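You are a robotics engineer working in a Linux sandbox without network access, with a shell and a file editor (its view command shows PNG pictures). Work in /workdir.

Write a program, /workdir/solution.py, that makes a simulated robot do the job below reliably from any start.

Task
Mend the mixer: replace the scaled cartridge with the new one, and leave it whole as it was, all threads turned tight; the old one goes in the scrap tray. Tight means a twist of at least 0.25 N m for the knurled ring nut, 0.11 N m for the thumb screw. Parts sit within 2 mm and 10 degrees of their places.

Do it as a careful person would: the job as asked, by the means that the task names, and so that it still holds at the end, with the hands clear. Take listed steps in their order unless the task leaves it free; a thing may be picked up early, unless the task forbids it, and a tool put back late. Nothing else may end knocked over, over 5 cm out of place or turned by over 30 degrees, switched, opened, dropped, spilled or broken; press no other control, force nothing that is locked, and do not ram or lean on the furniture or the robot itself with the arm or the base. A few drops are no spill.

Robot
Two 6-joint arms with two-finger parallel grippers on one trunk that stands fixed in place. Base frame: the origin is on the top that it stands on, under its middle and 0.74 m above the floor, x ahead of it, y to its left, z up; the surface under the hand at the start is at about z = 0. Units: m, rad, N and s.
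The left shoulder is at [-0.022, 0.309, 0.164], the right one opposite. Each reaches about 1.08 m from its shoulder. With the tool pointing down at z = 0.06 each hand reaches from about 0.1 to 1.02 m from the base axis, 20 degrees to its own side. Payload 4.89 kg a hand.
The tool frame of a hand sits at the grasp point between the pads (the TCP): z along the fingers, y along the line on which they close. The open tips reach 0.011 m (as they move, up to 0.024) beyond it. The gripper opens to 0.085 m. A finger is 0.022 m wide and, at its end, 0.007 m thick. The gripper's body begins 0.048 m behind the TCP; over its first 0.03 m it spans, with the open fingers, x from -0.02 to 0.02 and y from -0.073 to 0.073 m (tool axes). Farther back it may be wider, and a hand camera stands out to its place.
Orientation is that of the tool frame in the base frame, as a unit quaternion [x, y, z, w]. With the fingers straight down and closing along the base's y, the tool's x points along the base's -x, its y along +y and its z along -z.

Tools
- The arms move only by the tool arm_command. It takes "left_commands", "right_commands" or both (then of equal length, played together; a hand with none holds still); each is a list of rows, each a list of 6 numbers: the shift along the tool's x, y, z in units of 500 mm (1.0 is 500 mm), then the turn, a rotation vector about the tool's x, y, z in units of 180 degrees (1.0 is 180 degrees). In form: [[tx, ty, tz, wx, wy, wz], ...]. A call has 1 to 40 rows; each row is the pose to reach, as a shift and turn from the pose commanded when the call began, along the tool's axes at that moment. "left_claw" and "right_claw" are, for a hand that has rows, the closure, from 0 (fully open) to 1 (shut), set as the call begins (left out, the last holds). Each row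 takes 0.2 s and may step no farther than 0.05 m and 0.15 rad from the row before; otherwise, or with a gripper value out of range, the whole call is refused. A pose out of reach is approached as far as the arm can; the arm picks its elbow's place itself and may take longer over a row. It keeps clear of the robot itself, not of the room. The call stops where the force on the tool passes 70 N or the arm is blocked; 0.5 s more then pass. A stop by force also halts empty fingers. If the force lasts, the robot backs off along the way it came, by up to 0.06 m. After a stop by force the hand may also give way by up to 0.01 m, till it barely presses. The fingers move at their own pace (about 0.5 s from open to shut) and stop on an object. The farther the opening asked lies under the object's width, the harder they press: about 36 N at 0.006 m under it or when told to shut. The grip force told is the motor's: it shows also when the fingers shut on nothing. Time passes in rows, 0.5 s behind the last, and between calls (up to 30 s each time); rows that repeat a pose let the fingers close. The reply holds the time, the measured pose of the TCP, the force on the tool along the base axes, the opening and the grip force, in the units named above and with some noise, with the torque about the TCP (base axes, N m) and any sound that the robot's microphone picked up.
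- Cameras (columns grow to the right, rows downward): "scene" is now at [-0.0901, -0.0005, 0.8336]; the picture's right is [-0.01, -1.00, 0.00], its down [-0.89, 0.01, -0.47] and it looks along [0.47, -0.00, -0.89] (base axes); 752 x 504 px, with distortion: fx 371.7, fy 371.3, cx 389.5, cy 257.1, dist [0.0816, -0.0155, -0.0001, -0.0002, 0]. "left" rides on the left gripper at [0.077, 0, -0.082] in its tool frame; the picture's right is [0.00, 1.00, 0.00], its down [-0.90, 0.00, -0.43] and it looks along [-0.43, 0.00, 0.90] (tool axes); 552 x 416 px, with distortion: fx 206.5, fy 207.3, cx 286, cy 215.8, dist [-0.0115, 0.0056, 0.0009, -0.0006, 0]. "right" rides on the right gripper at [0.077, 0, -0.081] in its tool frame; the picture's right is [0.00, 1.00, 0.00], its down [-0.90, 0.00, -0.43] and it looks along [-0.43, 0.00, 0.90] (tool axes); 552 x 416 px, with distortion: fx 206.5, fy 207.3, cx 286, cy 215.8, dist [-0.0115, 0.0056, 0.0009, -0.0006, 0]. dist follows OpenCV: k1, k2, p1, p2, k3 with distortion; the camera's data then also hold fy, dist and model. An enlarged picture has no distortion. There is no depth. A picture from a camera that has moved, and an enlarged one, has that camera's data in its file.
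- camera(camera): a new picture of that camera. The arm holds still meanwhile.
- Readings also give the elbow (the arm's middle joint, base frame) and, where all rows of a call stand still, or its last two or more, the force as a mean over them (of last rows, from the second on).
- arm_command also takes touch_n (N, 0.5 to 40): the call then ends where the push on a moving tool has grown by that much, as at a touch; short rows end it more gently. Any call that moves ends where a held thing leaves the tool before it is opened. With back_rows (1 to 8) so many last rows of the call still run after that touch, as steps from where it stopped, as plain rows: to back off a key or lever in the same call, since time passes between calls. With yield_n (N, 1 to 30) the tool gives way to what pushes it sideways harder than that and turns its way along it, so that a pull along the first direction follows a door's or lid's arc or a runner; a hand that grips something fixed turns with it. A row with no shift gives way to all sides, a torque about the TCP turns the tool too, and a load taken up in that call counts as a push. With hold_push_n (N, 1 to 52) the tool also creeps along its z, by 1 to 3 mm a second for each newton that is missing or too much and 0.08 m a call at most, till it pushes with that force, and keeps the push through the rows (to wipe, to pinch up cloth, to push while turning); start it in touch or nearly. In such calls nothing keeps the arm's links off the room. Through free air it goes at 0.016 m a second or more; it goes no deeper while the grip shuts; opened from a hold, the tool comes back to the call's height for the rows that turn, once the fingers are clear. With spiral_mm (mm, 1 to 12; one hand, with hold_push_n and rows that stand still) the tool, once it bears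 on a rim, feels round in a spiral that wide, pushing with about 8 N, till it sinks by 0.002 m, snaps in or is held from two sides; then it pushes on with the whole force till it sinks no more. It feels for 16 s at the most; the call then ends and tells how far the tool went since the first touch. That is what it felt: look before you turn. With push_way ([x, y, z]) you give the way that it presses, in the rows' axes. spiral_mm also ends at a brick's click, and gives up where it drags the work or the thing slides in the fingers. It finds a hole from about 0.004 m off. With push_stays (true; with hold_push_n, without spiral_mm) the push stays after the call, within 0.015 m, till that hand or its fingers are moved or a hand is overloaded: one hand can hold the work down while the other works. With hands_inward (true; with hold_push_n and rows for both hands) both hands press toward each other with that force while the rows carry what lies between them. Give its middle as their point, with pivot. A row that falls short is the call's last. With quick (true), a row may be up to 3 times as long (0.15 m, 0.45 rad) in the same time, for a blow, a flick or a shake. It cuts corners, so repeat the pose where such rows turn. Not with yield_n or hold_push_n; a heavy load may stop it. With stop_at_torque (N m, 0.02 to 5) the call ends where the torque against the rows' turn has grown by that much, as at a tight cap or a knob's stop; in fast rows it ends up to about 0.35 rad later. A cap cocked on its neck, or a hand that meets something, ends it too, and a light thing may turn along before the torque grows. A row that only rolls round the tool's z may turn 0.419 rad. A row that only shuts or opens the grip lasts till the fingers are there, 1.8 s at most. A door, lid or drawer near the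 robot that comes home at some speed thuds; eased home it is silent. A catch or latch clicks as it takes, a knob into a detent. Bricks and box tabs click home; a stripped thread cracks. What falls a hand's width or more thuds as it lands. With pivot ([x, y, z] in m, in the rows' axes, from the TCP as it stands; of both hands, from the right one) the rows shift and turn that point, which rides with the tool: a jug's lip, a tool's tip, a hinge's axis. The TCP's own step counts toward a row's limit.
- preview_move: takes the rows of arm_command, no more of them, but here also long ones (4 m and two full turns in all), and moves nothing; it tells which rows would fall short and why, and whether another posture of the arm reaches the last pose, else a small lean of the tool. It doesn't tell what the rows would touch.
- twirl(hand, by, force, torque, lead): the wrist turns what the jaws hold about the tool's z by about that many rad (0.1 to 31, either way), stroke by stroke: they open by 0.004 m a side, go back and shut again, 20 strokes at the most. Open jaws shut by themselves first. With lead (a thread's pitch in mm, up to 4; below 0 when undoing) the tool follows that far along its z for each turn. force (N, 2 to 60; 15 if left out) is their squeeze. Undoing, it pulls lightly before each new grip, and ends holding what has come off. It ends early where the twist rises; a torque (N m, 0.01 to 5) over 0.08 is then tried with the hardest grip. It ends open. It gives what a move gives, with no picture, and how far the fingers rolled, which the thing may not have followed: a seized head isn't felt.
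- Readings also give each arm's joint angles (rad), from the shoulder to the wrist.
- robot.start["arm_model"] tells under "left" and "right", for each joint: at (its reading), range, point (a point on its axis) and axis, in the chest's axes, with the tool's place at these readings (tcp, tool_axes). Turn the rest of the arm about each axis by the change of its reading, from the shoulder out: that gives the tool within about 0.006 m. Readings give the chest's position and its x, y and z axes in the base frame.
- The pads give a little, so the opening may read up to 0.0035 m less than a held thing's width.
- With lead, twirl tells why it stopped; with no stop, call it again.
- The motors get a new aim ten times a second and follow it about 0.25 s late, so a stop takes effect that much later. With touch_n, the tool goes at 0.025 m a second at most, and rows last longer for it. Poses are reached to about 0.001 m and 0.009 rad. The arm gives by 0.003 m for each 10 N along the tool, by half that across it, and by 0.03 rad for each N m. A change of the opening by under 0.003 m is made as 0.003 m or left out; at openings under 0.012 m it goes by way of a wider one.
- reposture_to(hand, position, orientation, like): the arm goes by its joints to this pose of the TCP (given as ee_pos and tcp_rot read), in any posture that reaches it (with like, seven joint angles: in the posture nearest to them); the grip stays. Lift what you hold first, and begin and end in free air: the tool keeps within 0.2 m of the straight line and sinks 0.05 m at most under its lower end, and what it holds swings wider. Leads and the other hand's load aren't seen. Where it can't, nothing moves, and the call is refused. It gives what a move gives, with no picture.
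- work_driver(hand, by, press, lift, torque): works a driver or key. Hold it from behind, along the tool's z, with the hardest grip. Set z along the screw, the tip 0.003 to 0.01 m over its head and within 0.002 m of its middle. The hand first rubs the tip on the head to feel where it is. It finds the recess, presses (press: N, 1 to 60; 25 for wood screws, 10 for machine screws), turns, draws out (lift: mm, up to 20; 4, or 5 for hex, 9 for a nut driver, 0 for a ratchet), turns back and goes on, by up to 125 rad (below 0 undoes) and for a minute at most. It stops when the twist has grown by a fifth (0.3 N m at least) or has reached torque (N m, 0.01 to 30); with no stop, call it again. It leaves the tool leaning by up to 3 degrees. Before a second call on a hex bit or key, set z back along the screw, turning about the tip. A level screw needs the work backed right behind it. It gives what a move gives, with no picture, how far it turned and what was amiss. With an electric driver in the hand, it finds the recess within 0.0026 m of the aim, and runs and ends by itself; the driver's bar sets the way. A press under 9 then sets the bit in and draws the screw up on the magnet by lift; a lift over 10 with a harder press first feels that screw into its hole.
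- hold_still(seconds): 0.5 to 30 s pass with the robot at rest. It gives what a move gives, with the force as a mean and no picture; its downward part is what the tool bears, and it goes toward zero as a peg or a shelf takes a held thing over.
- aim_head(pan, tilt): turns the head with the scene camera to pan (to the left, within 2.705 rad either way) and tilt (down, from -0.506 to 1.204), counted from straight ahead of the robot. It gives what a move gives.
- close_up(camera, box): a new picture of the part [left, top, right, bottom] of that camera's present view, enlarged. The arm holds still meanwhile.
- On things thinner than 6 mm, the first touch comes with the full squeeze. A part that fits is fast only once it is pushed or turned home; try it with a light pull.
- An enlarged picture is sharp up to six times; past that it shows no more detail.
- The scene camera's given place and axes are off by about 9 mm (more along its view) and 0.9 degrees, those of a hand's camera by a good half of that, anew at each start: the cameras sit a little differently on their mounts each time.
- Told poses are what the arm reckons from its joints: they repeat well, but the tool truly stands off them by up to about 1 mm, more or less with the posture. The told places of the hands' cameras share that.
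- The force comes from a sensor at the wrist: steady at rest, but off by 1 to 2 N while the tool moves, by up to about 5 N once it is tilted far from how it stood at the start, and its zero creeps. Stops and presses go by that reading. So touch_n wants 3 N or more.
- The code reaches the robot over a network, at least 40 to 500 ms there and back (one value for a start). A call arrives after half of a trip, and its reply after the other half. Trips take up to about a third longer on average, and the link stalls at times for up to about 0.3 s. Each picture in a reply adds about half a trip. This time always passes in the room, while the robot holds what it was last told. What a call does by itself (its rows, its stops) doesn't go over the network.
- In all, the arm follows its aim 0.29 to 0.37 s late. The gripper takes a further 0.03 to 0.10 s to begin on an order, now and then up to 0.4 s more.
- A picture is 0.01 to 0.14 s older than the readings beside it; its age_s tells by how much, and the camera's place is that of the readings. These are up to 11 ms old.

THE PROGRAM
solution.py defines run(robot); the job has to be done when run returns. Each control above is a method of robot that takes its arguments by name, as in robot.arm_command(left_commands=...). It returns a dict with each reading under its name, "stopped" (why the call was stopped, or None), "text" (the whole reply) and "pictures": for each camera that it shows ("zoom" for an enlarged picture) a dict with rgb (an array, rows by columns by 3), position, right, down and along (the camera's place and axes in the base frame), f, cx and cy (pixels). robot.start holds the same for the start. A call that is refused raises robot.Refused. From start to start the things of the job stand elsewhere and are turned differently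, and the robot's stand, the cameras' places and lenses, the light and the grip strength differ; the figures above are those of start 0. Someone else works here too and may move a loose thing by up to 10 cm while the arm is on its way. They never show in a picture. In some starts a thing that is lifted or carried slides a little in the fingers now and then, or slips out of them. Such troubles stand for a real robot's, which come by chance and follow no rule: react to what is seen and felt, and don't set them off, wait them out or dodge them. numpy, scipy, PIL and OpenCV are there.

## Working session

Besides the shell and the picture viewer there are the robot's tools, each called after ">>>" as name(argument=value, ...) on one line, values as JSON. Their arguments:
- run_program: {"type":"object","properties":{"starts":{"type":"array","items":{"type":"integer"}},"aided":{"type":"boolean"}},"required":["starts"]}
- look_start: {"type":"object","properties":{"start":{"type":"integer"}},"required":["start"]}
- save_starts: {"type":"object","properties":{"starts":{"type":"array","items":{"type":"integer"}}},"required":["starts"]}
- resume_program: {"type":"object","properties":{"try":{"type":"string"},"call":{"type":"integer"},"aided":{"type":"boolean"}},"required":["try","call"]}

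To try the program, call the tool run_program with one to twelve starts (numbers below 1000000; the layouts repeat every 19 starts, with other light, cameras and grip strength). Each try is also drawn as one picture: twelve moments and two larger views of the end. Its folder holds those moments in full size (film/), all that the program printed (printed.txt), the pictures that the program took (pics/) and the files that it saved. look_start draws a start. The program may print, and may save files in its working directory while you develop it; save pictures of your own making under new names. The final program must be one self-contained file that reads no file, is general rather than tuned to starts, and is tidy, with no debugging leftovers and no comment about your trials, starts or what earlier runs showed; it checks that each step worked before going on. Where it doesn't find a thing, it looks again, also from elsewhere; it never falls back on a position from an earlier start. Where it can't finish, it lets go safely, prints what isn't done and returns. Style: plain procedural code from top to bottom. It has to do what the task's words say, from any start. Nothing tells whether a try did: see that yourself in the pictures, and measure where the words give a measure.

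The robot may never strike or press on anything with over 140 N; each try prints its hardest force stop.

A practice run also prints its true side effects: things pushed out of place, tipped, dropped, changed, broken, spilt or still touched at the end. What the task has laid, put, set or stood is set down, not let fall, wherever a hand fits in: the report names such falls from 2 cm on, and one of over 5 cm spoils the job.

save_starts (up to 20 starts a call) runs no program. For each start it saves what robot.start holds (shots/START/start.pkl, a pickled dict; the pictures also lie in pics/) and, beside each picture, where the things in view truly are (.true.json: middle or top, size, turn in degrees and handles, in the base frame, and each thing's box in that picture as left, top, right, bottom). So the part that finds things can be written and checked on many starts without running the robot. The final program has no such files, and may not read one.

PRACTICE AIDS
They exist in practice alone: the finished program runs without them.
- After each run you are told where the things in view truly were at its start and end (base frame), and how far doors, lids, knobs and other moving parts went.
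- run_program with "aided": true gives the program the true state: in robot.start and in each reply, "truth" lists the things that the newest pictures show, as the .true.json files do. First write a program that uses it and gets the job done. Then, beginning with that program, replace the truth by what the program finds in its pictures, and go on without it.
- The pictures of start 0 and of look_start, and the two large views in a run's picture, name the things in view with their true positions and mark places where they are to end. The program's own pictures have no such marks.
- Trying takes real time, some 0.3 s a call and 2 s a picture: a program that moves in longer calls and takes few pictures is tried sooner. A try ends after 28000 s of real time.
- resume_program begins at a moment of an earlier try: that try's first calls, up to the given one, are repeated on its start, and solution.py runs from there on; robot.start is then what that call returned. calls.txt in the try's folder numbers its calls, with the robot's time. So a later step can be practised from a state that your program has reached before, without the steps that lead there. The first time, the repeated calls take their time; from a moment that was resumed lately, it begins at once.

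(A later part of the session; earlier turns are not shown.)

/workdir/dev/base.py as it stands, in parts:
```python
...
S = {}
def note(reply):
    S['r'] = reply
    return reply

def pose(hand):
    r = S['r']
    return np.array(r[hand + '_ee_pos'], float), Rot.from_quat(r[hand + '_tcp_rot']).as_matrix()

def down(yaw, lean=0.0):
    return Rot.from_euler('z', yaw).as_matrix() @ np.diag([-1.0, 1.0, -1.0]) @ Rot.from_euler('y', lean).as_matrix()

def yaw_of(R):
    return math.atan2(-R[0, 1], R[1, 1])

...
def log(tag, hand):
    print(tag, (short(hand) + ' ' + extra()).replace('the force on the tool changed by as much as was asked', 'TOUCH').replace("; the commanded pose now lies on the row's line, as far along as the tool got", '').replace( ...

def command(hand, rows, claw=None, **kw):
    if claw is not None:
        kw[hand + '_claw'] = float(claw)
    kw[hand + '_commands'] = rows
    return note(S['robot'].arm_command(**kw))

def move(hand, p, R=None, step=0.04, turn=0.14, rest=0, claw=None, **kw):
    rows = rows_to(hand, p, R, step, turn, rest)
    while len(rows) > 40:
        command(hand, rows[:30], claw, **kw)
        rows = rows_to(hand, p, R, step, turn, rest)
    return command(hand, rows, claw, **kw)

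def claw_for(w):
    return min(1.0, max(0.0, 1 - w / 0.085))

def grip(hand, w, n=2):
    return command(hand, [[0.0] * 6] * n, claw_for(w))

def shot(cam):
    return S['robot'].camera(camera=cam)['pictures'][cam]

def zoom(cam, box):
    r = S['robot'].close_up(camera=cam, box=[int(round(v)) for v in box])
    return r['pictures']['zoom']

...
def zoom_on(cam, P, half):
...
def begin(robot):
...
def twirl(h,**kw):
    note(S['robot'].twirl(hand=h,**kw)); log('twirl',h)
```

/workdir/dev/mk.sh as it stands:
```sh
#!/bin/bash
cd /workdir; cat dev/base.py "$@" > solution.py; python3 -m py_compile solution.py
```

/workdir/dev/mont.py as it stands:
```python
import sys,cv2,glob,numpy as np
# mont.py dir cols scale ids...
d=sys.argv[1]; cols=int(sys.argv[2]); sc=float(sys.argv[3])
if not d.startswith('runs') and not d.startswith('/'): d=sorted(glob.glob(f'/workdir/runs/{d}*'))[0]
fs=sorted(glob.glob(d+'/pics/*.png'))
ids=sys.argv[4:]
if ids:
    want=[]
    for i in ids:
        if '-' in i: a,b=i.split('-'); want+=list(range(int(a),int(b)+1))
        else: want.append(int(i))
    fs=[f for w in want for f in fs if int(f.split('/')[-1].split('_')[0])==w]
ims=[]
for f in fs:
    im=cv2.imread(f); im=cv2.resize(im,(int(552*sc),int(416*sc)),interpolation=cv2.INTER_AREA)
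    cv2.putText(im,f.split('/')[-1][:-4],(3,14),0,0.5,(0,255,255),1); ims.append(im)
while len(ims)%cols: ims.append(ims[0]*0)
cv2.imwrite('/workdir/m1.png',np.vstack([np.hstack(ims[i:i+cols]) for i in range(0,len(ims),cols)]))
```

View /workdir/m1.png

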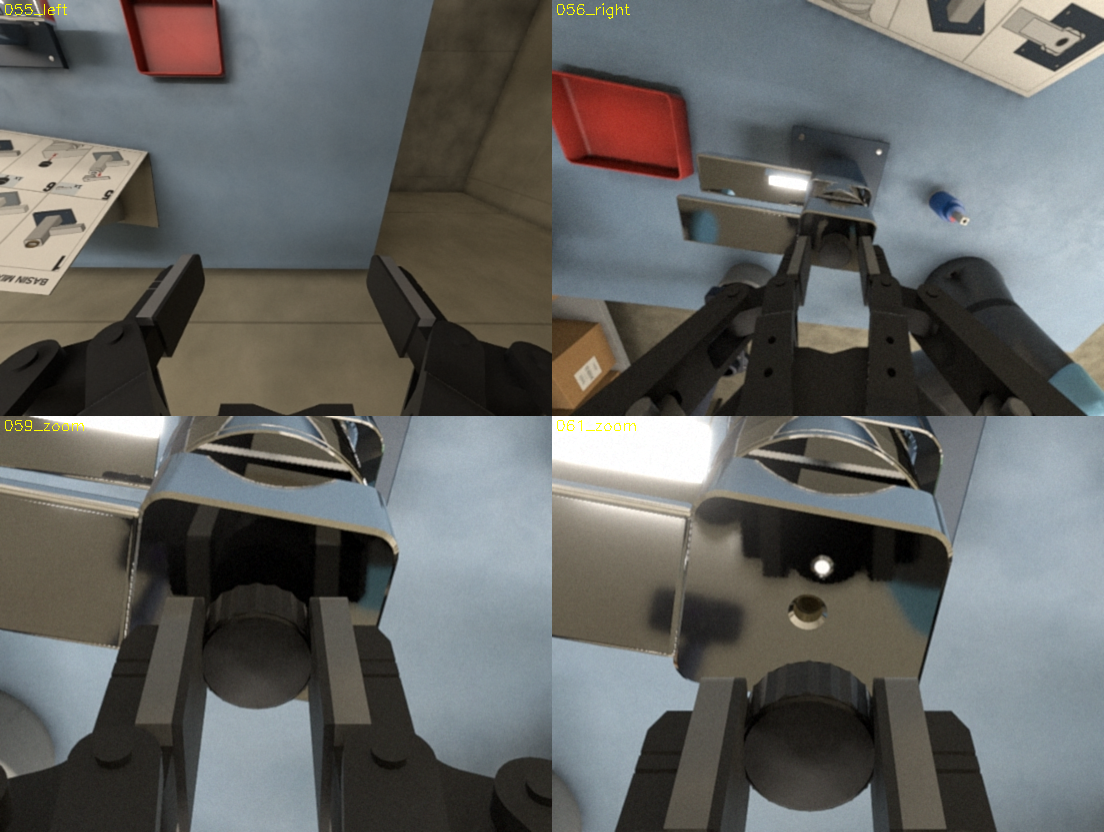

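```bash
cd /workdir; cat > dev/e4.py <<'E'
def run(robot):
    begin(robot)
    M=np.array([0.245,-0.13,0]); C=np.array([0.233,-0.302,0])
    h='right'
    p,R=pose(h)
    move(h,p-[0,0,0.01],step=0.0005,touch_n=3); log('lower',h)
    grip(h,0.06); log('open',h)
    zoom_on(h,M+[0,0,0.2],0.04)
    Y=down(math.pi/2)
    move(h,M+[0,0,0.25]); 
    move(h,M+[0,0,0.25],down(-math.pi/2)); log('turn',h);print(S['r']['right_joint angles'])
    move(h,M+[0,0.003,0.201],down(-math.pi/2),rest=2,step=0.02); log('down',h)
    grip(h,0.0,3); log('grip',h)
    p,R=pose(h)
    move(h,p+[0,0,0.04],step=0.002,touch_n=12,rest=3); log('lift',h)
    zoom_on(h,M+[0,0,0.2],0.06)
E
dev/mk.sh dev/e4.py; grep -n joint runs/007_start0/printed.txt
```

```text
(no output)
```

>>> resume_program(try="007_start0", call=42)

```text
start 0: the program ran to its end; ended at 195 s after 11 calls; force stops 0; side effects: none; picture: runs/008_start0/film.png
truly, at the start (base frame, m): new cartridge middle [0.233, -0.302, 0.042], turned -6.0 degrees; mixer lever middle [0.245, -0.09, 0.188], turned -90.0 degrees; chrome shroud middle [0.245, -0.13, 0.161], turned -90.0 degrees; thumb screw middle [0.245, -0.13, 0.199], turned -90.0 degrees; scrap top [0.26, 0.16, 0.004], turned -90.0 degrees; leaflet middle [0.519, -0.174, 0.133], turned -98.0 degrees
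truly, at the end (base frame, m): new cartridge middle [0.233, -0.302, 0.042], turned -6.0 degrees; mixer lever middle [0.245, -0.09, 0.186], turned -90.0 degrees; chrome shroud middle [0.245, -0.13, 0.161], turned -90.0 degrees; thumb screw middle [0.245, -0.13, 0.202], turned -79.0 degrees; scrap top [0.26, 0.16, 0.004], turned -90.0 degrees; leaflet middle [0.519, -0.174, 0.133], turned -98.0 degrees; scrap tray middle [0.26, 0.16, 0.016], turned -90.0 degrees
lower t=183.4 p=[0.2443, -0.1298, 0.2296] yaw=-169.9 F=[0.7, -0.6, 0.3] T=[0.11, 0.14, -0.01] w=0.0208 g=36.2 stop=row 11 (right hand): TOUCH 
open t=184.7 p=[0.2443, -0.1298, 0.2296] yaw=-169.9 F=[0.5, -0.5, 0.3] T=[0.08, 0.08, -0.01] w=0.0596 g=0.1 stop= 
turn t=186.9 p=[0.2443, -0.1297, 0.2501] yaw=-149.6 F=[0.6, -0.6, -0.2] T=[0.1, 0.09, -0.01] w=0.0596 g=0.1 stop= right hand out of reach, approached as far as the arm can: row 3 (row 3: joint 6 at its end (1 is at the shoulder); short by 0.001 m and 0.07 rad)
[0.611, -0.414, 0.0, 2.142, 1.731, 1.578, -3.061]
down t=187.7 p=[0.2442, -0.1287, 0.2499] yaw=-149.3 F=[0.1, -0.5, -0.6] T=[0.08, 0.01, -0.02] w=0.0596 g=0.1 stop= right hand out of reach, approached as far as the arm can: row 1 (row 1: joint 6 at its end (1 is at the shoulder); short by 0.006 m and 0.122 rad)
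grip t=189.4 p=[0.2442, -0.1287, 0.2499] yaw=-149.3 F=[0.3, -0.3, -0.3] T=[0.04, 0.04, -0.01] w=0.0 g=27.4 stop= 
lift t=194.7 p=[0.2441, -0.1287, 0.2899] yaw=-149.3 F=[0.5, -0.3, -0.2] T=[0.04, 0.08, -0.02] w=0.0 g=27.4 stop=
```

```bash
cd /workdir; cat >> dev/base.py <<'E'

SIDE = {'left': 1.0, 'right': -1.0}
def heading(hand, p):
    d = np.asarray(p[:2]) - [0.06, 0.42 * SIDE[hand]]
    return math.atan2(d[1], d[0]) + SIDE[hand] * math.asin(min(1.0, 0.1345 / np.linalg.norm(d)))

def near(angle, to, period=2 * math.pi):
    return angle + period * round((to - angle) / period)

def yaw_now(hand):
    j = S['r'][hand + '_joint angles']
    return near(yaw_of(pose(hand)[1]), SIDE[hand] * (j[6] - j[0]))

def go(hand, p, yaw=None, step=0.04, turn=0.14, rest=0, claw=None, lean=0.0, **kw):
    p = np.asarray(p, float)
    yaw = yaw_now(hand) if yaw is None else near(yaw, heading(hand, p))
    p0, y0 = pose(hand)[0], yaw_now(hand)
    parts = max(1, math.ceil(abs(yaw - y0) / 2.8))
    if np.linalg.norm(p - p0) < 0.004 and abs(yaw - y0) > 0.3 and not lean: turn = 0.14
    for k in range(1, parts + 1):
        r = move(hand, p0 + (p - p0) * k / parts, down(y0 + (yaw - y0) * k / parts, lean), step, turn, rest if k == parts else 0, claw, **kw)
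    return r
E
cat > dev/e4.py <<'E'
def run(robot):
    begin(robot)
    M=np.array([0.245,-0.13,0]); C=np.array([0.233,-0.302,0])
    h='right'
    go(h,M+[0,0,0.25]); 
    Y=math.pi/2
    go(h,M+[0,0,0.25],Y); log('turn',h);print(S['r']['right_joint angles'])
    go(h,M+[0,0.003,0.201],Y,rest=2,step=0.02); log('down',h)
    grip(h,0.0,3); log('grip',h)
    p,R=pose(h)
    move(h,p+[0,0,0.04],step=0.002,touch_n=12,rest=3); log('lift',h)
    zoom_on(h,M+[0,0,0.2],0.06)
E
dev/mk.sh dev/e4.py; tail -11 runs/008_start0/calls.txt
```

```text
43 180.6 s camera
44 180.7 s camera
45 183.4 s arm_command
46 184.7 s arm_command
47 184.7 s close_up
48 185.6 s arm_command
49 186.9 s arm_command
50 187.7 s arm_command
51 189.4 s arm_command
52 194.7 s arm_command
53 194.7 s close_up
```

>>> resume_program(try="008_start0", call=46)

```text
start 0: the program ran to its end; ended at 198 s after 8 calls; force stops 0; side effects: mx lever is still touched; picture: runs/009_start0/film.png
truly, at the start (base frame, m): new cartridge middle [0.233, -0.302, 0.042], turned -6.0 degrees; mixer lever middle [0.245, -0.09, 0.188], turned -90.0 degrees; chrome shroud middle [0.245, -0.13, 0.161], turned -90.0 degrees; thumb screw middle [0.245, -0.13, 0.199], turned -90.0 degrees; scrap top [0.26, 0.16, 0.004], turned -90.0 degrees; leaflet middle [0.519, -0.174, 0.133], turned -98.0 degrees
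truly, at the end (base frame, m): new cartridge middle [0.233, -0.302, 0.042], turned -6.0 degrees; mixer lever middle [0.245, -0.09, 0.226], turned -90.0 degrees; chrome shroud middle [0.245, -0.13, 0.161], turned -90.0 degrees; thumb screw middle [0.245, -0.13, 0.239], turned -79.0 degrees; scaled cartridge middle [0.245, -0.13, 0.153], turned -90.0 degrees; scrap top [0.26, 0.16, 0.004], turned -90.0 degrees; leaflet middle [0.519, -0.174, 0.133], turned -98.0 degrees; scrap tray middle [0.26, 0.16, 0.016], turned -90.0 degrees
turn t=189.0 p=[0.2448, -0.1298, 0.2495] yaw=89.7 F=[0.8, -0.6, 0.3] T=[0.09, 0.11, -0.03] w=0.0596 g=0.1 stop= 
[0.604, -0.412, 0.0, 2.142, 1.73, 1.573, -0.962]
down t=190.6 p=[0.2448, -0.1268, 0.2006] yaw=90.4 F=[0.6, -0.8, -0.1] T=[0.11, 0.09, 0.0] w=0.0596 g=0.1 stop= 
grip t=192.1 p=[0.2447, -0.1268, 0.2009] yaw=90.4 F=[0.7, -0.7, -0.1] T=[0.06, 0.09, -0.01] w=0.0441 g=35.1 stop= 
lift t=197.5 p=[0.2448, -0.1268, 0.2406] yaw=90.3 F=[0.6, -0.3, -1.6] T=[0.03, 0.09, -0.03] w=0.0441 g=35.3 stop=
```

```bash
cd /workdir; tail -3 runs/009_start0/calls.txt; cat > dev/e5.py <<'E'
def run(robot):
    begin(robot)
    M=np.array([0.245,-0.13,0]); C=np.array([0.233,-0.302,0])
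    h='right'
    Y=math.pi/2
    zoom_on(h,M+[0,0,0.2],0.06)
    L=np.array([0.36,-0.45,0])
    go(h,M+[0,0.003,0.27]); 
    go(h,L+[0,0.003,0.27]); 
    go(h,L+[0,0.003,0.04],rest=2); log('above',h)
    go(h,L+[0,0.003,0.015],step=0.001,touch_n=3); log('set',h)
    grip(h,0.07)
    go(h,L+[0,0.003,0.08])
    zoom_on(h,L+[0,0.03,0.02],0.07)
    go(h,L+[0,0.003,0.27])
    go(h,M+[0,0,0.27],claw=0)
    go(h,M+[0,0,0.22],rest=2)
    zoom_on(h,M+[0,0,0.17],0.04)
    grip(h,0.072)
    go(h,M+[0,0,0.174],rest=2);log('at shroud',h)
    grip(h,0.0,3); log('grip',h)
    p,R=pose(h)
    move(h,p+[0,0,0.055],step=0.002,touch_n=20,rest=3); log('lift',h)
    zoom_on(h,M+[0,0,0.2],0.06)
    L=np.array([0.44,-0.45,0])
    go(h,M+[0,0.0,0.27]); 
    go(h,L+[0,0.0,0.27]); 
    go(h,L+[0,0.0,0.04],rest=2); log('above',h)
    go(h,L+[0,0.0,0.015],step=0.001,touch_n=3); log('set',h)
    grip(h,0.075)
    go(h,L+[0,0.0,0.08])
    zoom_on(h,L+[0,0.0,0.02],0.05)
    go(h,L+[0,0.0,0.27])
    go(h,M+[0,0,0.27],claw=0)
    go(h,M+[0,0,0.22],rest=2)
    zoom_on(h,M+[0,0,0.17],0.04)
E
dev/mk.sh dev/e5.py
```

```text
52 192.1 s arm_command
53 197.5 s arm_command
54 197.6 s close_up
```

>>> resume_program(try="009_start0", call=53)

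```text
start 0: the program ran to its end; ended at 245 s after 30 calls; force stops 0; side effects: none; picture: runs/010_start0/film.png
truly, at the start (base frame, m): new cartridge middle [0.233, -0.302, 0.042], turned -6.0 degrees; mixer lever middle [0.245, -0.09, 0.188], turned -90.0 degrees; chrome shroud middle [0.245, -0.13, 0.161], turned -90.0 degrees; thumb screw middle [0.245, -0.13, 0.199], turned -90.0 degrees; scrap top [0.26, 0.16, 0.004], turned -90.0 degrees; leaflet middle [0.519, -0.174, 0.133], turned -98.0 degrees
truly, at the end (base frame, m): new cartridge middle [0.233, -0.302, 0.042], turned -6.0 degrees; mixer lever middle [0.36, -0.412, 0.013], turned -90.0 degrees; knurled ring nut middle [0.245, -0.13, 0.158], turned -90.0 degrees; scaled cartridge middle [0.245, -0.13, 0.153], turned -90.0 degrees; scrap top [0.26, 0.16, 0.004], turned -90.0 degrees; leaflet middle [0.519, -0.174, 0.133], turned -98.0 degrees; scrap tray middle [0.26, 0.16, 0.016], turned -90.0 degrees
above t=203.7 p=[0.3585, -0.4472, 0.0397] yaw=90.3 F=[0.7, -0.4, -1.3] T=[0.04, 0.1, -0.01] w=0.0441 g=35.8 stop= 
set t=207.3 p=[0.3601, -0.4469, 0.027] yaw=90.3 F=[0.1, 0.2, 0.5] T=[0.05, 0.03, 0.01] w=0.0441 g=35.1 stop=row 15 (right hand): TOUCH 
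at shroud t=218.0 p=[0.2452, -0.1297, 0.1745] yaw=90.3 F=[0.5, -0.6, 0.2] T=[0.09, 0.07, -0.01] w=0.0725 g=0.1 stop= 
grip t=219.5 p=[0.2456, -0.1296, 0.1749] yaw=90.3 F=[0.2, -1.5, 4.3] T=[0.07, -0.01, -0.01] w=0.058 g=35.5 stop= heard: pop
lift t=226.3 p=[0.2452, -0.1302, 0.2291] yaw=90.3 F=[0.5, -0.3, 0.0] T=[0.05, 0.07, -0.02] w=0.058 g=35.7 stop= 
above t=232.5 p=[0.4402, -0.4495, 0.0403] yaw=90.3 F=[0.3, -0.6, -0.1] T=[0.09, 0.03, -0.02] w=0.058 g=35.4 stop= 
set t=236.8 p=[0.4403, -0.4499, 0.0252] yaw=90.3 F=[0.5, -0.3, 0.6] T=[0.07, 0.1, 0.0] w=0.058 g=35.6 stop=row 19 (right hand): TOUCH
```

```bash
cd /workdir; tail -3 runs/010_start0/calls.txt; python3 dev/mont.py 010 3 1 0 $(ls runs/010_start0/pics/*zoom.png | sed 's/.*\///; s/_.*//')
```

```text
81 243.7 s arm_command
82 245.1 s arm_command
83 245.2 s close_up
```

View /workdir/m1.png

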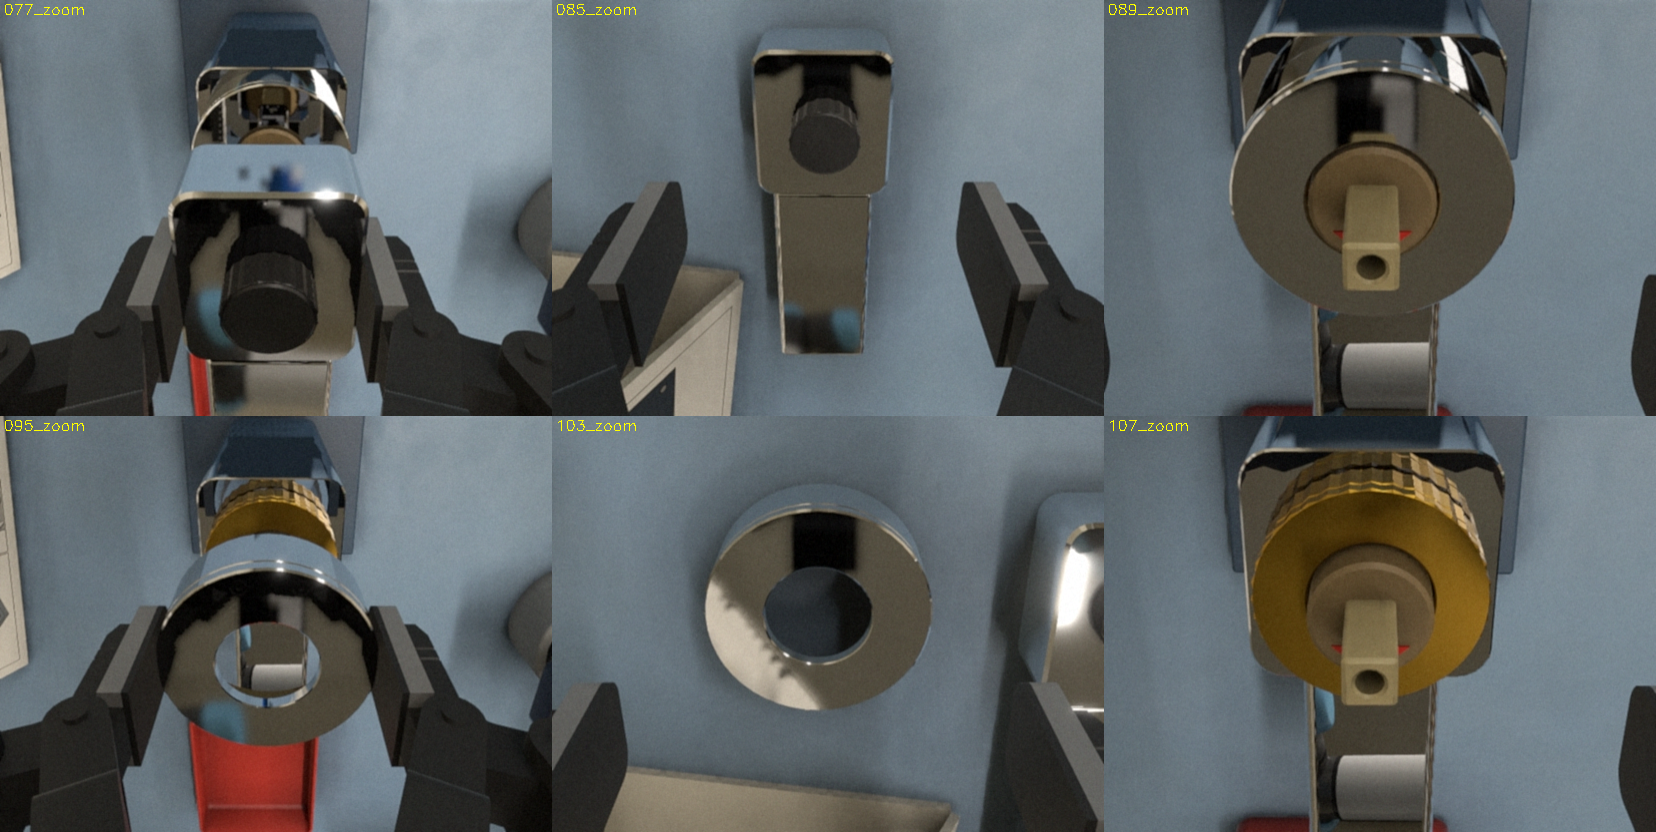

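```bash
cd /workdir; cat >> dev/base.py <<'E'

def truth(*names):
    r = S['robot'].camera(camera='scene')
    for t in r.get('truth', []):
        if any(n in t['name'] for n in names): print('   TRUE', t['name'], t.get('centre'), t['size'], t['yaw'], t.get('tilt'), t.get('foot_top_z'))
def truthc(cam, *names):
    r = S['robot'].camera(camera=cam)
    for t in r.get('truth', []):
        if any(n in t['name'] for n in names): print('   TRUE', t['name'], t.get('centre'), t['size'], t['yaw'], t.get('tilt'), t.get('foot_top_z'))
E
cat > dev/e6.py <<'E'
def run(robot):
    begin(robot)
    M=np.array([0.245,-0.13,0]); C=np.array([0.233,-0.302,0])
    h='right'
    truthc(h,'nut','scaled')
    grip(h,0.066)
    go(h,M+[0,0,0.174],rest=2);log('at nut',h)
    grip(h,0.0,3); log('grip',h)
    for i in range(4):
        twirl(h,by=-12,force=25,lead=-1.5)
        truthc(h,'nut','scaled')
        if S['r']['stopped']: break
    p,R=pose(h)
    zoom_on(h,M+[0,0,0.17],0.04)
E
dev/mk.sh dev/e6.py
```

```text
(no output)
```

>>> resume_program(try="010_start0", call=82, aided=true)

```text
start 0: the program ran to its end; ended at 462 s after 15 calls; force stops 0; side effects: mx nut is still touched; picture: runs/011_start0/film.png
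truly, at the start (base frame, m): new cartridge middle [0.233, -0.302, 0.042], turned -6.0 degrees; mixer lever middle [0.245, -0.09, 0.188], turned -90.0 degrees; chrome shroud middle [0.245, -0.13, 0.161], turned -90.0 degrees; thumb screw middle [0.245, -0.13, 0.199], turned -90.0 degrees; scrap top [0.26, 0.16, 0.004], turned -90.0 degrees; leaflet middle [0.519, -0.174, 0.133], turned -98.0 degrees
truly, at the end (base frame, m): new cartridge middle [0.233, -0.302, 0.042], turned -6.0 degrees; mixer lever middle [0.36, -0.412, 0.013], turned -90.0 degrees; knurled ring nut middle [0.245, -0.13, 0.167], turned 95.0 degrees; chrome shroud middle [0.44, -0.45, 0.011], turned -90.0 degrees; thumb screw middle [0.359, -0.451, 0.024], turned -79.0 degrees; scaled cartridge middle [0.245, -0.13, 0.153], turned -90.0 degrees; scrap top [0.26, 0.16, 0.004], turned -90.0 degrees; leaflet middle [0.519, -0.174, 0.133], turned -98.0 degrees; scrap tray middle [0.26, 0.16, 0.016], turned -90.0 degrees
   TRUE knurled ring nut [0.245, -0.13, 0.158] [0.051, 0.051, 0.013] -90.0 0 [0.152, 0.165]
   TRUE scaled cartridge [0.245, -0.13, 0.153] [0.035, 0.035, 0.084] -90.0 0 [0.111, 0.195]
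at nut t=248.1 p=[0.2447, -0.1298, 0.1741] yaw=90.2 F=[0.2, -0.7, 0.2] T=[0.11, 0.04, 0.0] w=0.0659 g=0.1 stop= 
grip t=249.5 p=[0.2449, -0.1298, 0.1743] yaw=90.2 F=[-1.1, -1.0, 0.8] T=[0.11, -0.33, 0.1] w=0.0508 g=35.6 stop= 
twirl t=311.4 p=[0.245, -0.1295, 0.1765] yaw=57.5 F=[0.6, -0.5, 0.1] T=[0.07, 0.08, -0.02] w=0.0645 g=0.1 stop= fingers rolled: -12.008 | strokes: 6
   TRUE knurled ring nut [0.245, -0.13, 0.161] [0.051, 0.051, 0.013] -122.0 0 [0.154, 0.167]
   TRUE scaled cartridge [0.245, -0.13, 0.153] [0.035, 0.035, 0.084] -90.0 0 [0.111, 0.195]
twirl t=379.6 p=[0.2448, -0.1298, 0.1805] yaw=25.1 F=[0.3, -0.4, -0.2] T=[0.08, 0.06, -0.01] w=0.0645 g=0.1 stop= fingers rolled: -12.008 | strokes: 6
   TRUE knurled ring nut [0.245, -0.13, 0.163] [0.051, 0.051, 0.013] -155.0 0 [0.156, 0.169]
   TRUE scaled cartridge [0.245, -0.13, 0.153] [0.035, 0.035, 0.084] -90.0 0 [0.111, 0.195]
twirl t=452.3 p=[0.2448, -0.1298, 0.1829] yaw=-19.6 F=[0.3, -1.0, 0.0] T=[0.14, 0.04, -0.01] w=0.064 g=0.1 stop= fingers rolled: -5.533 | strokes: 8
   TRUE knurled ring nut [0.245, -0.13, 0.163] [0.051, 0.051, 0.013] -115.0 0 [0.156, 0.169]
   TRUE scaled cartridge [0.245, -0.13, 0.153] [0.035, 0.035, 0.084] -90.0 0 [0.111, 0.195]
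twirl t=461.7 p=[0.2441, -0.1295, 0.188] yaw=-169.4 F=[0.4, -0.3, -1.1] T=[0.05, 0.06, -0.01] w=0.0508 g=35.7 stop=it has come off its thread and is still held fingers rolled: -3.665 | strokes: 2 | stopped: it has come off its thread and is still held
   TRUE knurled ring nut [0.245, -0.13, 0.167] [0.051, 0.051, 0.013] 95.0 1 [0.16, 0.174]
   TRUE scaled cartridge [0.245, -0.13, 0.153] [0.035, 0.035, 0.084] -90.0 0 [0.111, 0.195]
```

```bash
cd /workdir; tail -4 runs/011_start0/calls.txt; cat > dev/e7.py <<'E'
def run(robot):
    begin(robot)
    M=np.array([0.245,-0.13,0]); C=np.array([0.233,-0.302,0])
    h='right'
    Y=math.pi/2
    p,R=pose(h)
    move(h,p+[0,0,0.045],step=0.003,touch_n=20,rest=3); log('lift',h)
    L=np.array([0.40,-0.53,0])
    go(h,M+[0,0.0,0.27],Y); 
    zoom_on(h,M+[0,0,0.25],0.04)
    go(h,L+[0,0.0,0.27]); 
    go(h,L+[0,0.0,0.04],rest=2); log('above',h)
    go(h,L+[0,0.0,0.015],step=0.001,touch_n=3); log('set',h)
    grip(h,0.075)
    go(h,L+[0,0.0,0.08])
    zoom_on(h,L+[0,0.0,0.02],0.05)
    truthc(h,'nut')
    go(h,L+[0,0.0,0.27])
    go(h,M+[0,0,0.27],claw=claw_for(0.045))
    go(h,M+[0,0,0.22],rest=2)
    zoom_on(h,M+[0,0,0.17],0.04)
    go(h,M+[0,0,0.1885],rest=2);log('at cart',h)
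    grip(h,0.0,3); log('grip',h)
    p,R=pose(h)
    for i in range(3):
        move(h,p+[0,0,0.004*(i+1)],step=0.001,rest=2); log('lift',h)
    move(h,p+[0,0,0.06],step=0.003,touch_n=30,rest=3); log('lift',h)
    truthc(h,'scaled')
    T=np.array([0.26,0.16,0])
    go(h,M+[0,0,0.3])
    go(h,T+[0,0,0.3])
    go(h,T+[0,0,0.10],rest=2); log('above',h)
    go(h,T+[0,0.0,0.06],step=0.001,touch_n=3); log('set',h)
    grip(h,0.06)
    go(h,T+[0,0,0.3],claw=0)
    truthc(h,'scaled')
    go(h,M+[0,0.06,0.25],Y)
    zoom_on(h,M+[0,0,0.14],0.04)
    go(h,M+[0,0.0,0.20],Y)
    zoom_on(h,M+[0,0,0.14],0.04)
    go(h,M+[0,0.0,0.30],Y)
    go(h,[0.45,-0.55,0.35],0)
E
dev/mk.sh dev/e7.py
```

```text
94 452.4 s camera
95 461.7 s twirl
96 461.8 s camera
97 461.9 s close_up
```

>>> resume_program(try="011_start0", call=95, aided=true)

```text
start 0: the program ran to its end; ended at 522 s after 36 calls; force stops 0; side effects: none; picture: runs/012_start0/film.png
truly, at the start (base frame, m): new cartridge middle [0.233, -0.302, 0.042], turned -6.0 degrees; mixer lever middle [0.245, -0.09, 0.188], turned -90.0 degrees; chrome shroud middle [0.245, -0.13, 0.161], turned -90.0 degrees; thumb screw middle [0.245, -0.13, 0.199], turned -90.0 degrees; scrap top [0.26, 0.16, 0.004], turned -90.0 degrees; leaflet middle [0.519, -0.174, 0.133], turned -98.0 degrees
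truly, at the end (base frame, m): new cartridge middle [0.233, -0.302, 0.042], turned -6.0 degrees; mixer lever middle [0.36, -0.412, 0.013], turned -90.0 degrees; knurled ring nut middle [0.4, -0.53, 0.007], turned -5.0 degrees; chrome shroud middle [0.44, -0.45, 0.011], turned -90.0 degrees; thumb screw middle [0.359, -0.451, 0.024], turned -79.0 degrees; scaled cartridge middle [0.261, 0.159, 0.046], turned -90.0 degrees; scrap top [0.26, 0.16, 0.004], turned -90.0 degrees
lift t=466.4 p=[0.2439, -0.13, 0.2335] yaw=-169.6 F=[0.2, 0.0, -1.5] T=[0.01, 0.03, -0.01] w=0.0508 g=35.3 stop= 
above t=474.9 p=[0.4003, -0.5289, 0.0404] yaw=90.4 F=[0.5, -0.3, -0.5] T=[0.05, 0.07, -0.01] w=0.0508 g=36.0 stop= 
set t=478.8 p=[0.4005, -0.5297, 0.0273] yaw=90.4 F=[0.5, -0.6, 0.6] T=[0.07, 0.05, -0.01] w=0.0508 g=35.8 stop=row 17 (right hand): TOUCH 
   TRUE knurled ring nut [0.4, -0.53, 0.007] [0.051, 0.051, 0.013] -5.0 0 [0.0, 0.013]
at cart t=488.6 p=[0.2454, -0.1298, 0.1888] yaw=90.3 F=[0.0, -0.1, 0.3] T=[0.01, 0.01, 0.01] w=0.0447 g=0.0 stop= 
grip t=490.0 p=[0.2453, -0.1297, 0.189] yaw=90.3 F=[0.5, -0.5, 0.3] T=[0.04, 0.08, -0.01] w=0.026 g=35.9 stop= 
lift t=492.1 p=[0.2453, -0.1296, 0.1923] yaw=90.3 F=[-0.4, -0.4, -0.7] T=[0.05, -0.03, 0.0] w=0.026 g=35.7 stop= 
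lift t=494.1 p=[0.2451, -0.1296, 0.1973] yaw=90.3 F=[-0.2, -0.3, -1.2] T=[0.04, -0.03, -0.01] w=0.026 g=36.0 stop= 
lift t=495.9 p=[0.2449, -0.1298, 0.2005] yaw=90.3 F=[-0.1, -0.1, -0.6] T=[0.01, 0.0, -0.01] w=0.026 g=35.6 stop= 
lift t=500.6 p=[0.2454, -0.1297, 0.2497] yaw=90.3 F=[0.5, -0.6, -0.6] T=[0.1, 0.08, -0.01] w=0.026 g=35.5 stop= 
   TRUE scaled cartridge [0.246, -0.13, 0.214] [0.035, 0.035, 0.084] -90.0 0 [0.172, 0.256]
above t=506.0 p=[0.2606, 0.1595, 0.0997] yaw=90.3 F=[0.0, -0.6, -0.8] T=[0.09, 0.02, 0.0] w=0.026 g=35.8 stop= 
set t=510.6 p=[0.2606, 0.1596, 0.0821] yaw=90.3 F=[0.3, -0.1, 0.7] T=[0.03, 0.05, 0.0] w=0.026 g=36.0 stop=row 20 (right hand): TOUCH 
   TRUE scaled cartridge [0.261, 0.159, 0.046] [0.035, 0.035, 0.084] -90.0 0 [0.004, 0.088]
```

```bash
cd /workdir; tail -2 runs/012_start0/calls.txt; cat > dev/z.sh <<'E'
#!/bin/bash
cd /workdir; python3 dev/mont.py $1 ${2:-3} ${3:-1} $(ls runs/$1*/pics/*zoom.png | sed 's/.*\///; s/_.*//' | sed -n "${4:-1},${5:-99}p")
E
chmod +x dev/z.sh; dev/z.sh 012
```

```text
130 518.5 s arm_command
131 521.6 s arm_command
```

View /workdir/m1.png

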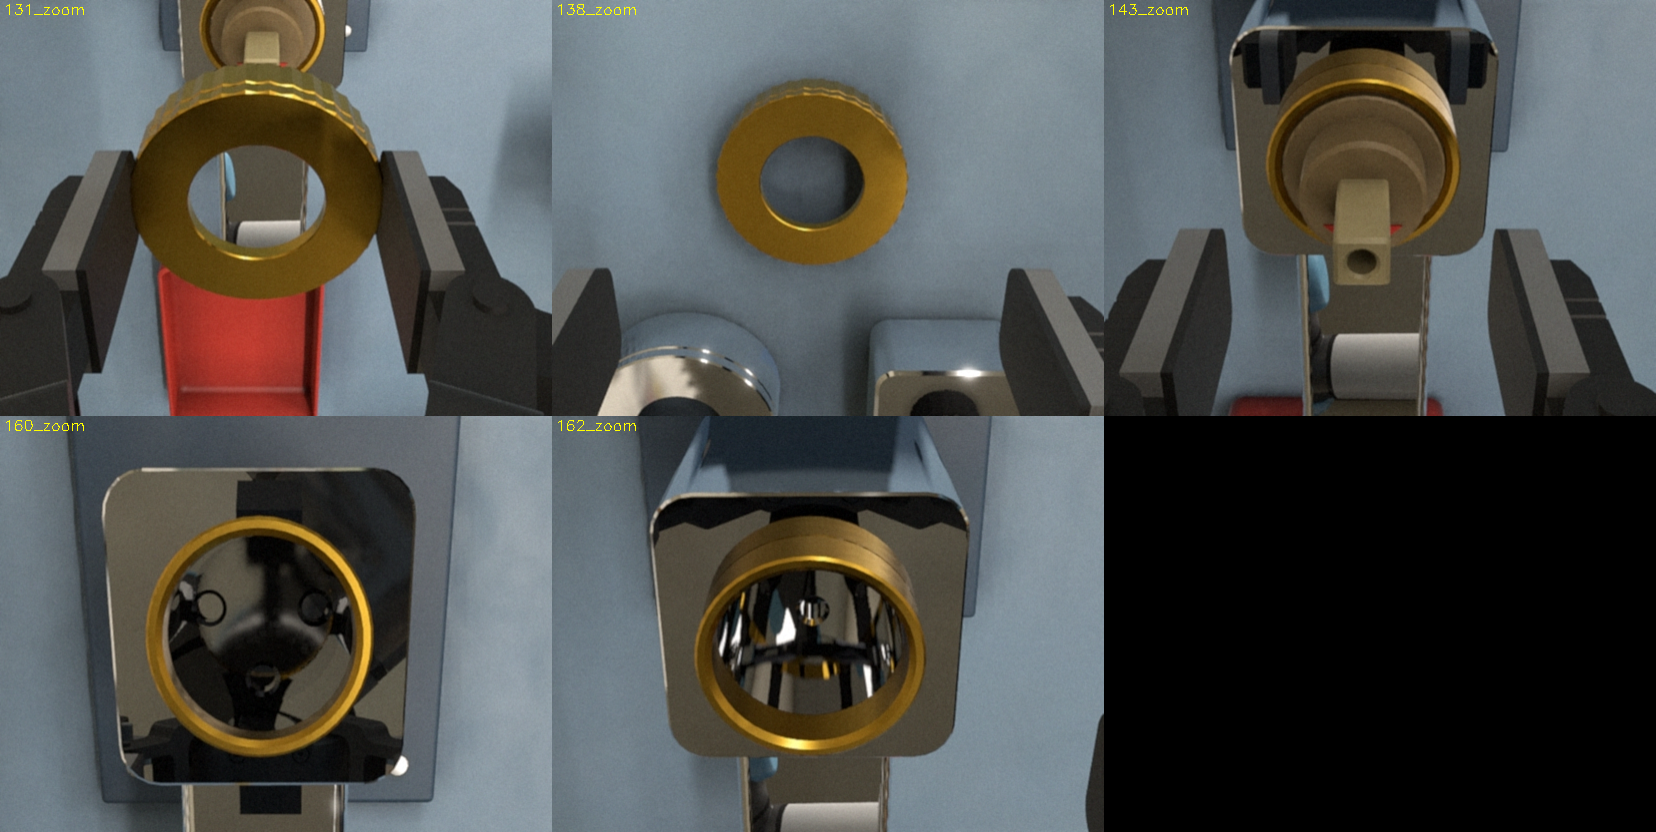

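```bash
cd /workdir; cat > dev/e8.py <<'E'
def run(robot):
    begin(robot)
    M=np.array([0.245,-0.13,0]); C=np.array([0.233,-0.302,0])
    h='left'
    go(h,[0.3,-0.1,0.36],math.radians(-6))
    go(h,C+[0,0,0.3],claw=claw_for(0.05)); log('a',h)
    go(h,C+[0,0,0.12],rest=2); log('a',h)
    zoom_on(h,C+[0,0,0.06],0.04)
    go(h,C+[0,0,0.0775],rest=2); log('a',h)
    grip(h,0.0,3); log('grip',h)
    go(h,C+[0,0,0.29]); log('a',h)
    zoom_on(h,C+[0,0,0.27],0.04)
    truthc(h,'new')
    go(h,M+[0,0,0.29],-math.pi/2)
    go(h,M+[0,0,0.245],-math.pi/2,rest=2); log('a',h)
    go(h,M+[0,0,0.245],-math.pi/2,rest=2); log('a',h)
    truthc(h,'new')
    go(h,M+[0,0,0.21],-math.pi/2,step=0.002,touch_n=5); log('in',h)
    go(h,M+[0,0,0.18],-math.pi/2,step=0.001,touch_n=5); log('in',h)
    truthc(h,'new')
    command(h,[[0.0]*6]*8,hold_push_n=15); log('push',h)
    truthc(h,'new')
    zoom_on(h,M+[0,0,0.17],0.04)
    command(h,[[0,0,0,0,0,0.01*k] for k in range(1,9)],stop_at_torque=0.15); log('twist',h)
    truthc(h,'new')
    go(h,pose(h)[0],-math.pi/2)
    truthc(h,'new')
    grip(h,0.05)
    go(h,M+[0,0,0.3])
    truthc(h,'new')
    go(h,[0.45,0.35,0.40],0)
E
dev/mk.sh dev/e8.py
```

```text
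(no output)
```

>>> resume_program(try="012_start0", call=131, aided=true)

```text
start 0: the program ran to its end; ended at 564 s after 29 calls; force stops 0; side effects: none; picture: runs/013_start0/film.png
truly, at the start (base frame, m): new cartridge middle [0.233, -0.302, 0.042], turned -6.0 degrees; mixer lever middle [0.245, -0.09, 0.188], turned -90.0 degrees; chrome shroud middle [0.245, -0.13, 0.161], turned -90.0 degrees; thumb screw middle [0.245, -0.13, 0.199], turned -90.0 degrees; scrap top [0.26, 0.16, 0.004], turned -90.0 degrees; leaflet middle [0.519, -0.174, 0.133], turned -98.0 degrees
truly, at the end (base frame, m): new cartridge middle [0.233, -0.302, 0.042], turned -6.0 degrees; mixer lever middle [0.36, -0.412, 0.013], turned -90.0 degrees; knurled ring nut middle [0.4, -0.53, 0.007], turned -5.0 degrees; chrome shroud middle [0.44, -0.45, 0.011], turned -90.0 degrees; thumb screw middle [0.359, -0.451, 0.024], turned -79.0 degrees; scaled cartridge middle [0.261, 0.159, 0.046], turned -90.0 degrees; scrap top [0.26, 0.16, 0.004], turned -90.0 degrees
a t=526.7 p=[0.2422, -0.2755, 0.3092] yaw=-6.0 F=[0.2, 0.4, -0.5] T=[-0.05, 0.04, -0.02] w=0.0504 g=0.1 stop= left hand out of reach, approached as far as the arm can: row 6 (row 6: the arm would meet the other arm; short by 0.029 m and 0.0 rad)
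a t=527.5 p=[0.2424, -0.2752, 0.3094] yaw=-6.0 F=[0.5, 0.3, -0.3] T=[-0.02, 0.08, -0.01] w=0.0504 g=0.1 stop= left hand out of reach, approached as far as the arm can: row 1 (row 1: the arm would meet the other arm; short by 0.038 m and 0.0 rad)
a t=528.4 p=[0.2424, -0.2752, 0.3093] yaw=-6.0 F=[0.3, 0.3, -0.6] T=[-0.03, 0.05, -0.02] w=0.0504 g=0.1 stop= left hand out of reach, approached as far as the arm can: row 1 (row 1: the arm would meet the other arm; short by 0.039 m and 0.0 rad)
grip t=529.9 p=[0.2424, -0.2752, 0.3093] yaw=-6.0 F=[0.2, 0.0, -0.2] T=[0.0, 0.03, -0.02] w=0.0 g=18.8 stop= 
a t=530.7 p=[0.2424, -0.2752, 0.3093] yaw=-6.0 F=[0.2, 0.3, -0.6] T=[-0.04, 0.04, -0.01] w=0.0 g=19.6 stop= left hand out of reach, approached as far as the arm can: row 1 (row 1: the arm would meet the other arm; short by 0.034 m and 0.0 rad)
   TRUE new cartridge [0.233, -0.302, 0.042] [0.035, 0.035, 0.084] -6.0 0 [0.0, 0.084]
a t=535.2 p=[0.245, -0.1296, 0.2456] yaw=-89.8 F=[-0.7, 0.3, 0.8] T=[-0.04, -0.11, -0.01] w=0.0 g=19.3 stop= 
a t=536.4 p=[0.245, -0.1305, 0.2445] yaw=-89.8 F=[-0.8, 0.5, 0.9] T=[-0.06, -0.11, 0.0] w=0.0 g=19.0 stop= 
   TRUE new cartridge [0.233, -0.302, 0.042] [0.035, 0.035, 0.084] -6.0 0 [0.0, 0.084]
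in t=540.8 p=[0.2448, -0.1298, 0.21] yaw=-90.5 F=[-0.1, 0.4, 0.2] T=[-0.07, -0.01, 0.0] w=0.0 g=19.2 stop= 
in t=547.6 p=[0.2446, -0.1302, 0.1804] yaw=-90.0 F=[-0.3, -0.7, 0.2] T=[0.1, -0.04, 0.0] w=0.0 g=18.7 stop= 
   TRUE new cartridge [0.233, -0.302, 0.042] [0.035, 0.035, 0.084] -6.0 0 [0.0, 0.084]
push t=550.0 p=[0.2446, -0.1302, 0.1445] yaw=-89.9 F=[0.0, 0.1, 0.8] T=[0.0, 0.0, 0.0] w=0.0 g=18.8 stop= 
   TRUE new cartridge [0.233, -0.302, 0.042] [0.035, 0.035, 0.084] -6.0 0 [0.0, 0.084]
twist t=552.4 p=[0.2453, -0.1303, 0.1438] yaw=-104.2 F=[-0.7, 0.3, -0.5] T=[-0.04, -0.09, 0.0] w=0.0 g=18.4 stop= 
   TRUE new cartridge [0.233, -0.302, 0.042] [0.035, 0.035, 0.084] -6.0 0 [0.0, 0.084]
   TRUE new cartridge [0.233, -0.302, 0.042] [0.035, 0.035, 0.084] -6.0 0 [0.0, 0.084]
   TRUE new cartridge [0.233, -0.302, 0.042] [0.035, 0.035, 0.084] -6.0 0 [0.0, 0.084]
```

```bash
cd /workdir; cat > dev/e9.py <<'E'
def prev(h,pts):
    p0,R0=pose(h); y0=yaw_now(h)
    rows=[]
    for p,y in pts:
        y=near(y,heading(h,p))
        rows.append([float(v) for v in np.r_[R0.T@(np.array(p)-p0)/0.5,0,0,-(y-y0)/math.pi]])
    return S['robot'].preview_move(**{h+'_commands':rows})
def run(robot):
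    begin(robot)
    for pan,tilt in ((-1.5,0.6),(1.5,0.6),(-2.6,0.6),(2.6,0.6)):
        note(robot.aim_head(pan=pan,tilt=tilt)); shot('scene')
    note(robot.aim_head(pan=0,tilt=1.1))
    go('right',[0.25,-0.85,0.4],-1.2); go('right',[-0.12,-0.87,0.4],-2.2); log('park','right'); print(S['r']['right_joint angles'],S['r']['right_elbow'])
    shot('scene')
    go('left',[0.3,-0.1,0.33],-1)
    r=prev('left',[([0.213,-0.364,0.3],-1),([0.213,-0.364,0.077],-1)]); print(r)
    for C in [(0.233,-0.302),(0.336,-0.361),(0.042,-0.172),(0.177,-0.255),(0.221,-0.317),(0.436,-0.289),(0.213,-0.364),(0.117,-0.271),(0.285,-0.379),(0.152,-0.219),(0.3,-0.45),(0.44,-0.39),(0.2,-0.45)]:
        out=[]
        for y in (0,1.57,3.14,-1.57):
            r=prev('left',[([*C,0.3],y),([*C,0.077],y)]); out.append(r['text'][:110])
        print(C,out)
E
dev/mk.sh dev/e9.py
```

```text
(no output)
```

>>> run_program(starts=[0])

```text
start 0: the program ran to its end; ended at 28 s after 66 calls; force stops 0; side effects: none; picture: runs/014_start0/film.png
truly, at the start (base frame, m): new cartridge middle [0.233, -0.302, 0.042], turned -6.0 degrees; mixer lever middle [0.245, -0.09, 0.188], turned -90.0 degrees; chrome shroud middle [0.245, -0.13, 0.161], turned -90.0 degrees; thumb screw middle [0.245, -0.13, 0.199], turned -90.0 degrees; scrap top [0.26, 0.16, 0.004], turned -90.0 degrees; leaflet middle [0.519, -0.174, 0.133], turned -98.0 degrees
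truly, at the end (base frame, m): new cartridge middle [0.233, -0.302, 0.042], turned -6.0 degrees; mixer lever middle [0.245, -0.09, 0.188], turned -90.0 degrees; chrome shroud middle [0.245, -0.13, 0.161], turned -90.0 degrees; thumb screw middle [0.245, -0.13, 0.199], turned -90.0 degrees; scrap top [0.26, 0.16, 0.004], turned -90.0 degrees; leaflet middle [0.519, -0.174, 0.133], turned -98.0 degrees; scrap tray middle [0.26, 0.16, 0.016], turned -90.0 degrees
 reach', 'every row is in reach', 'every row is in reach']
(0.436, -0.289) ['every row is in reach', 'every row is in reach', 'every row is in reach', 'every row is in reach']
(0.213, -0.364) ['left hand would fall short: row 1, 2 (row 1: the arm would meet the other arm; short by 0.009 m and 0.035 rad;', 'left hand would fall short: row 1, 2 (row 1: the arm would meet the other arm; short by 0.011 m and 0.105 rad;', 'left hand would fall short: row 1, 2 (row 1: the arm would meet the other arm; short by 0.009 m and 0.07 rad; ', 'left hand would fall short: row 1, 2 (row 1: the arm would meet the other arm; short by 0.009 m and 0.017 rad;']
(0.117, -0.271) ['every row is in reach', 'left hand would fall short: row 2 (row 2: the arm would meet the other arm; short by 0.047 m and 0.0 rad; no c', 'every row is in reach', 'every row is in reach']
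(0.285, -0.379) ['every row is in reach', 'every row is in reach', 'every row is in reach', 'every row is in reach']
(0.152, -0.219) ['every row is in reach', 'every row is in reach', 'every row is in reach', 'every row is in reach']
(0.3, -0.45) ['left hand would fall short: row 1, 2 (row 1: joint 3 at its end (1 is at the shoulder); short by 0.074 m and 0', 'left hand would fall short: row 1, 2 (row 1: joint 3 at its end (1 is at the shoulder); short by 0.073 m and 0', 'left hand would fall short: row 1, 2 (row 1: joint 3 at its end (1 is at the shoulder); short by 0.072 m and 0', 'left hand would fall short: row 1, 2 (row 1: joint 3 at its end (1 is at the shoulder); short by 0.074 m and 0']
(0.44, -0.39) ['left hand would fall short: row 1, 2 (row 1: joint 3 at its end (1 is at the shoulder); short by 0.062 m and 0', 'left hand would fall short: row 1, 2 (row 1: joint 3 at its end (1 is at the shoulder); short by 0.061 m and 0', 'left hand would fall short: row 1, 2 (row 1: joint 3 at its end (1 is at the shoulder); short by 0.062 m and 0', 'left hand would fall short: row 1, 2 (row 1: joint 3 at its end (1 is at the shoulder); short by 0.062 m and 0']
(0.2, -0.45) ['left hand would fall short: row 1, 2 (row 1: the arm would meet the other arm; short by 0.094 m and 0.244 rad;', 'left hand would fall short: row 1, 2 (row 1: the arm would meet the other arm; short by 0.094 m and 0.663 rad;', 'left hand would fall short: row 1, 2 (row 1: the arm would meet the other arm; short by 0.094 m and 0.541 rad;', 'left hand would fall short: row 1, 2 (row 1: the arm would meet the other arm; short by 0.094 m and 0.14 rad; ']
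```

```bash
cd /workdir; head -9 runs/014_start0/printed.txt | cut -c1-600; python3 dev/mont.py 014 3 0.9 1-40
```

```text
park t=22.7 p=[-0.1184, -0.8699, 0.4002] yaw=-126.3 F=[0.0, 0.0, 0.0] T=[0.01, 0.0, -0.01] w=0.0853 g=0.1 stop= 
[-2.231, -0.058, 0.0, 1.492, 1.438, 1.567, -0.028] [0.0811, -0.4051, 0.5882]
{'stopped': None, 'text': 'left hand would fall short: row 1, 2 (row 1: the arm would meet the other arm; short by 0.009 m and 0.0 rad; another posture of the arm reaches the last pose)', 'left hand would fall short': 'row 1, 2 (row 1: the arm would meet the other arm; short by 0.009 m and 0.0 rad; another posture of the arm reaches the last pose)', 'pictures': {}}
(0.233, -0.302) ['every row is in reach', 'every row is in reach', 'every row is in reach', 'every row is in reach']
(0.336, -0.361) ['every row is in reach', 'every row is in reach', 'every row is in reach', 'every row is in reach']
(0.042, -0.172) ['every row is in reach', 'every row is in reach', 'every row is in reach', 'every row is in reach']
(0.177, -0.255) ['every row is in reach', 'every row is in reach', 'every row is in reach', 'every row is in reach']
(0.221, -0.317) ['every row is in reach', 'every row is in reach', 'every row is in reach', 'every row is in reach']
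(0.436, -0.289) ['every row is in reach', 'every row is in reach', 'every row is in reach', 'every row is in reach']
```

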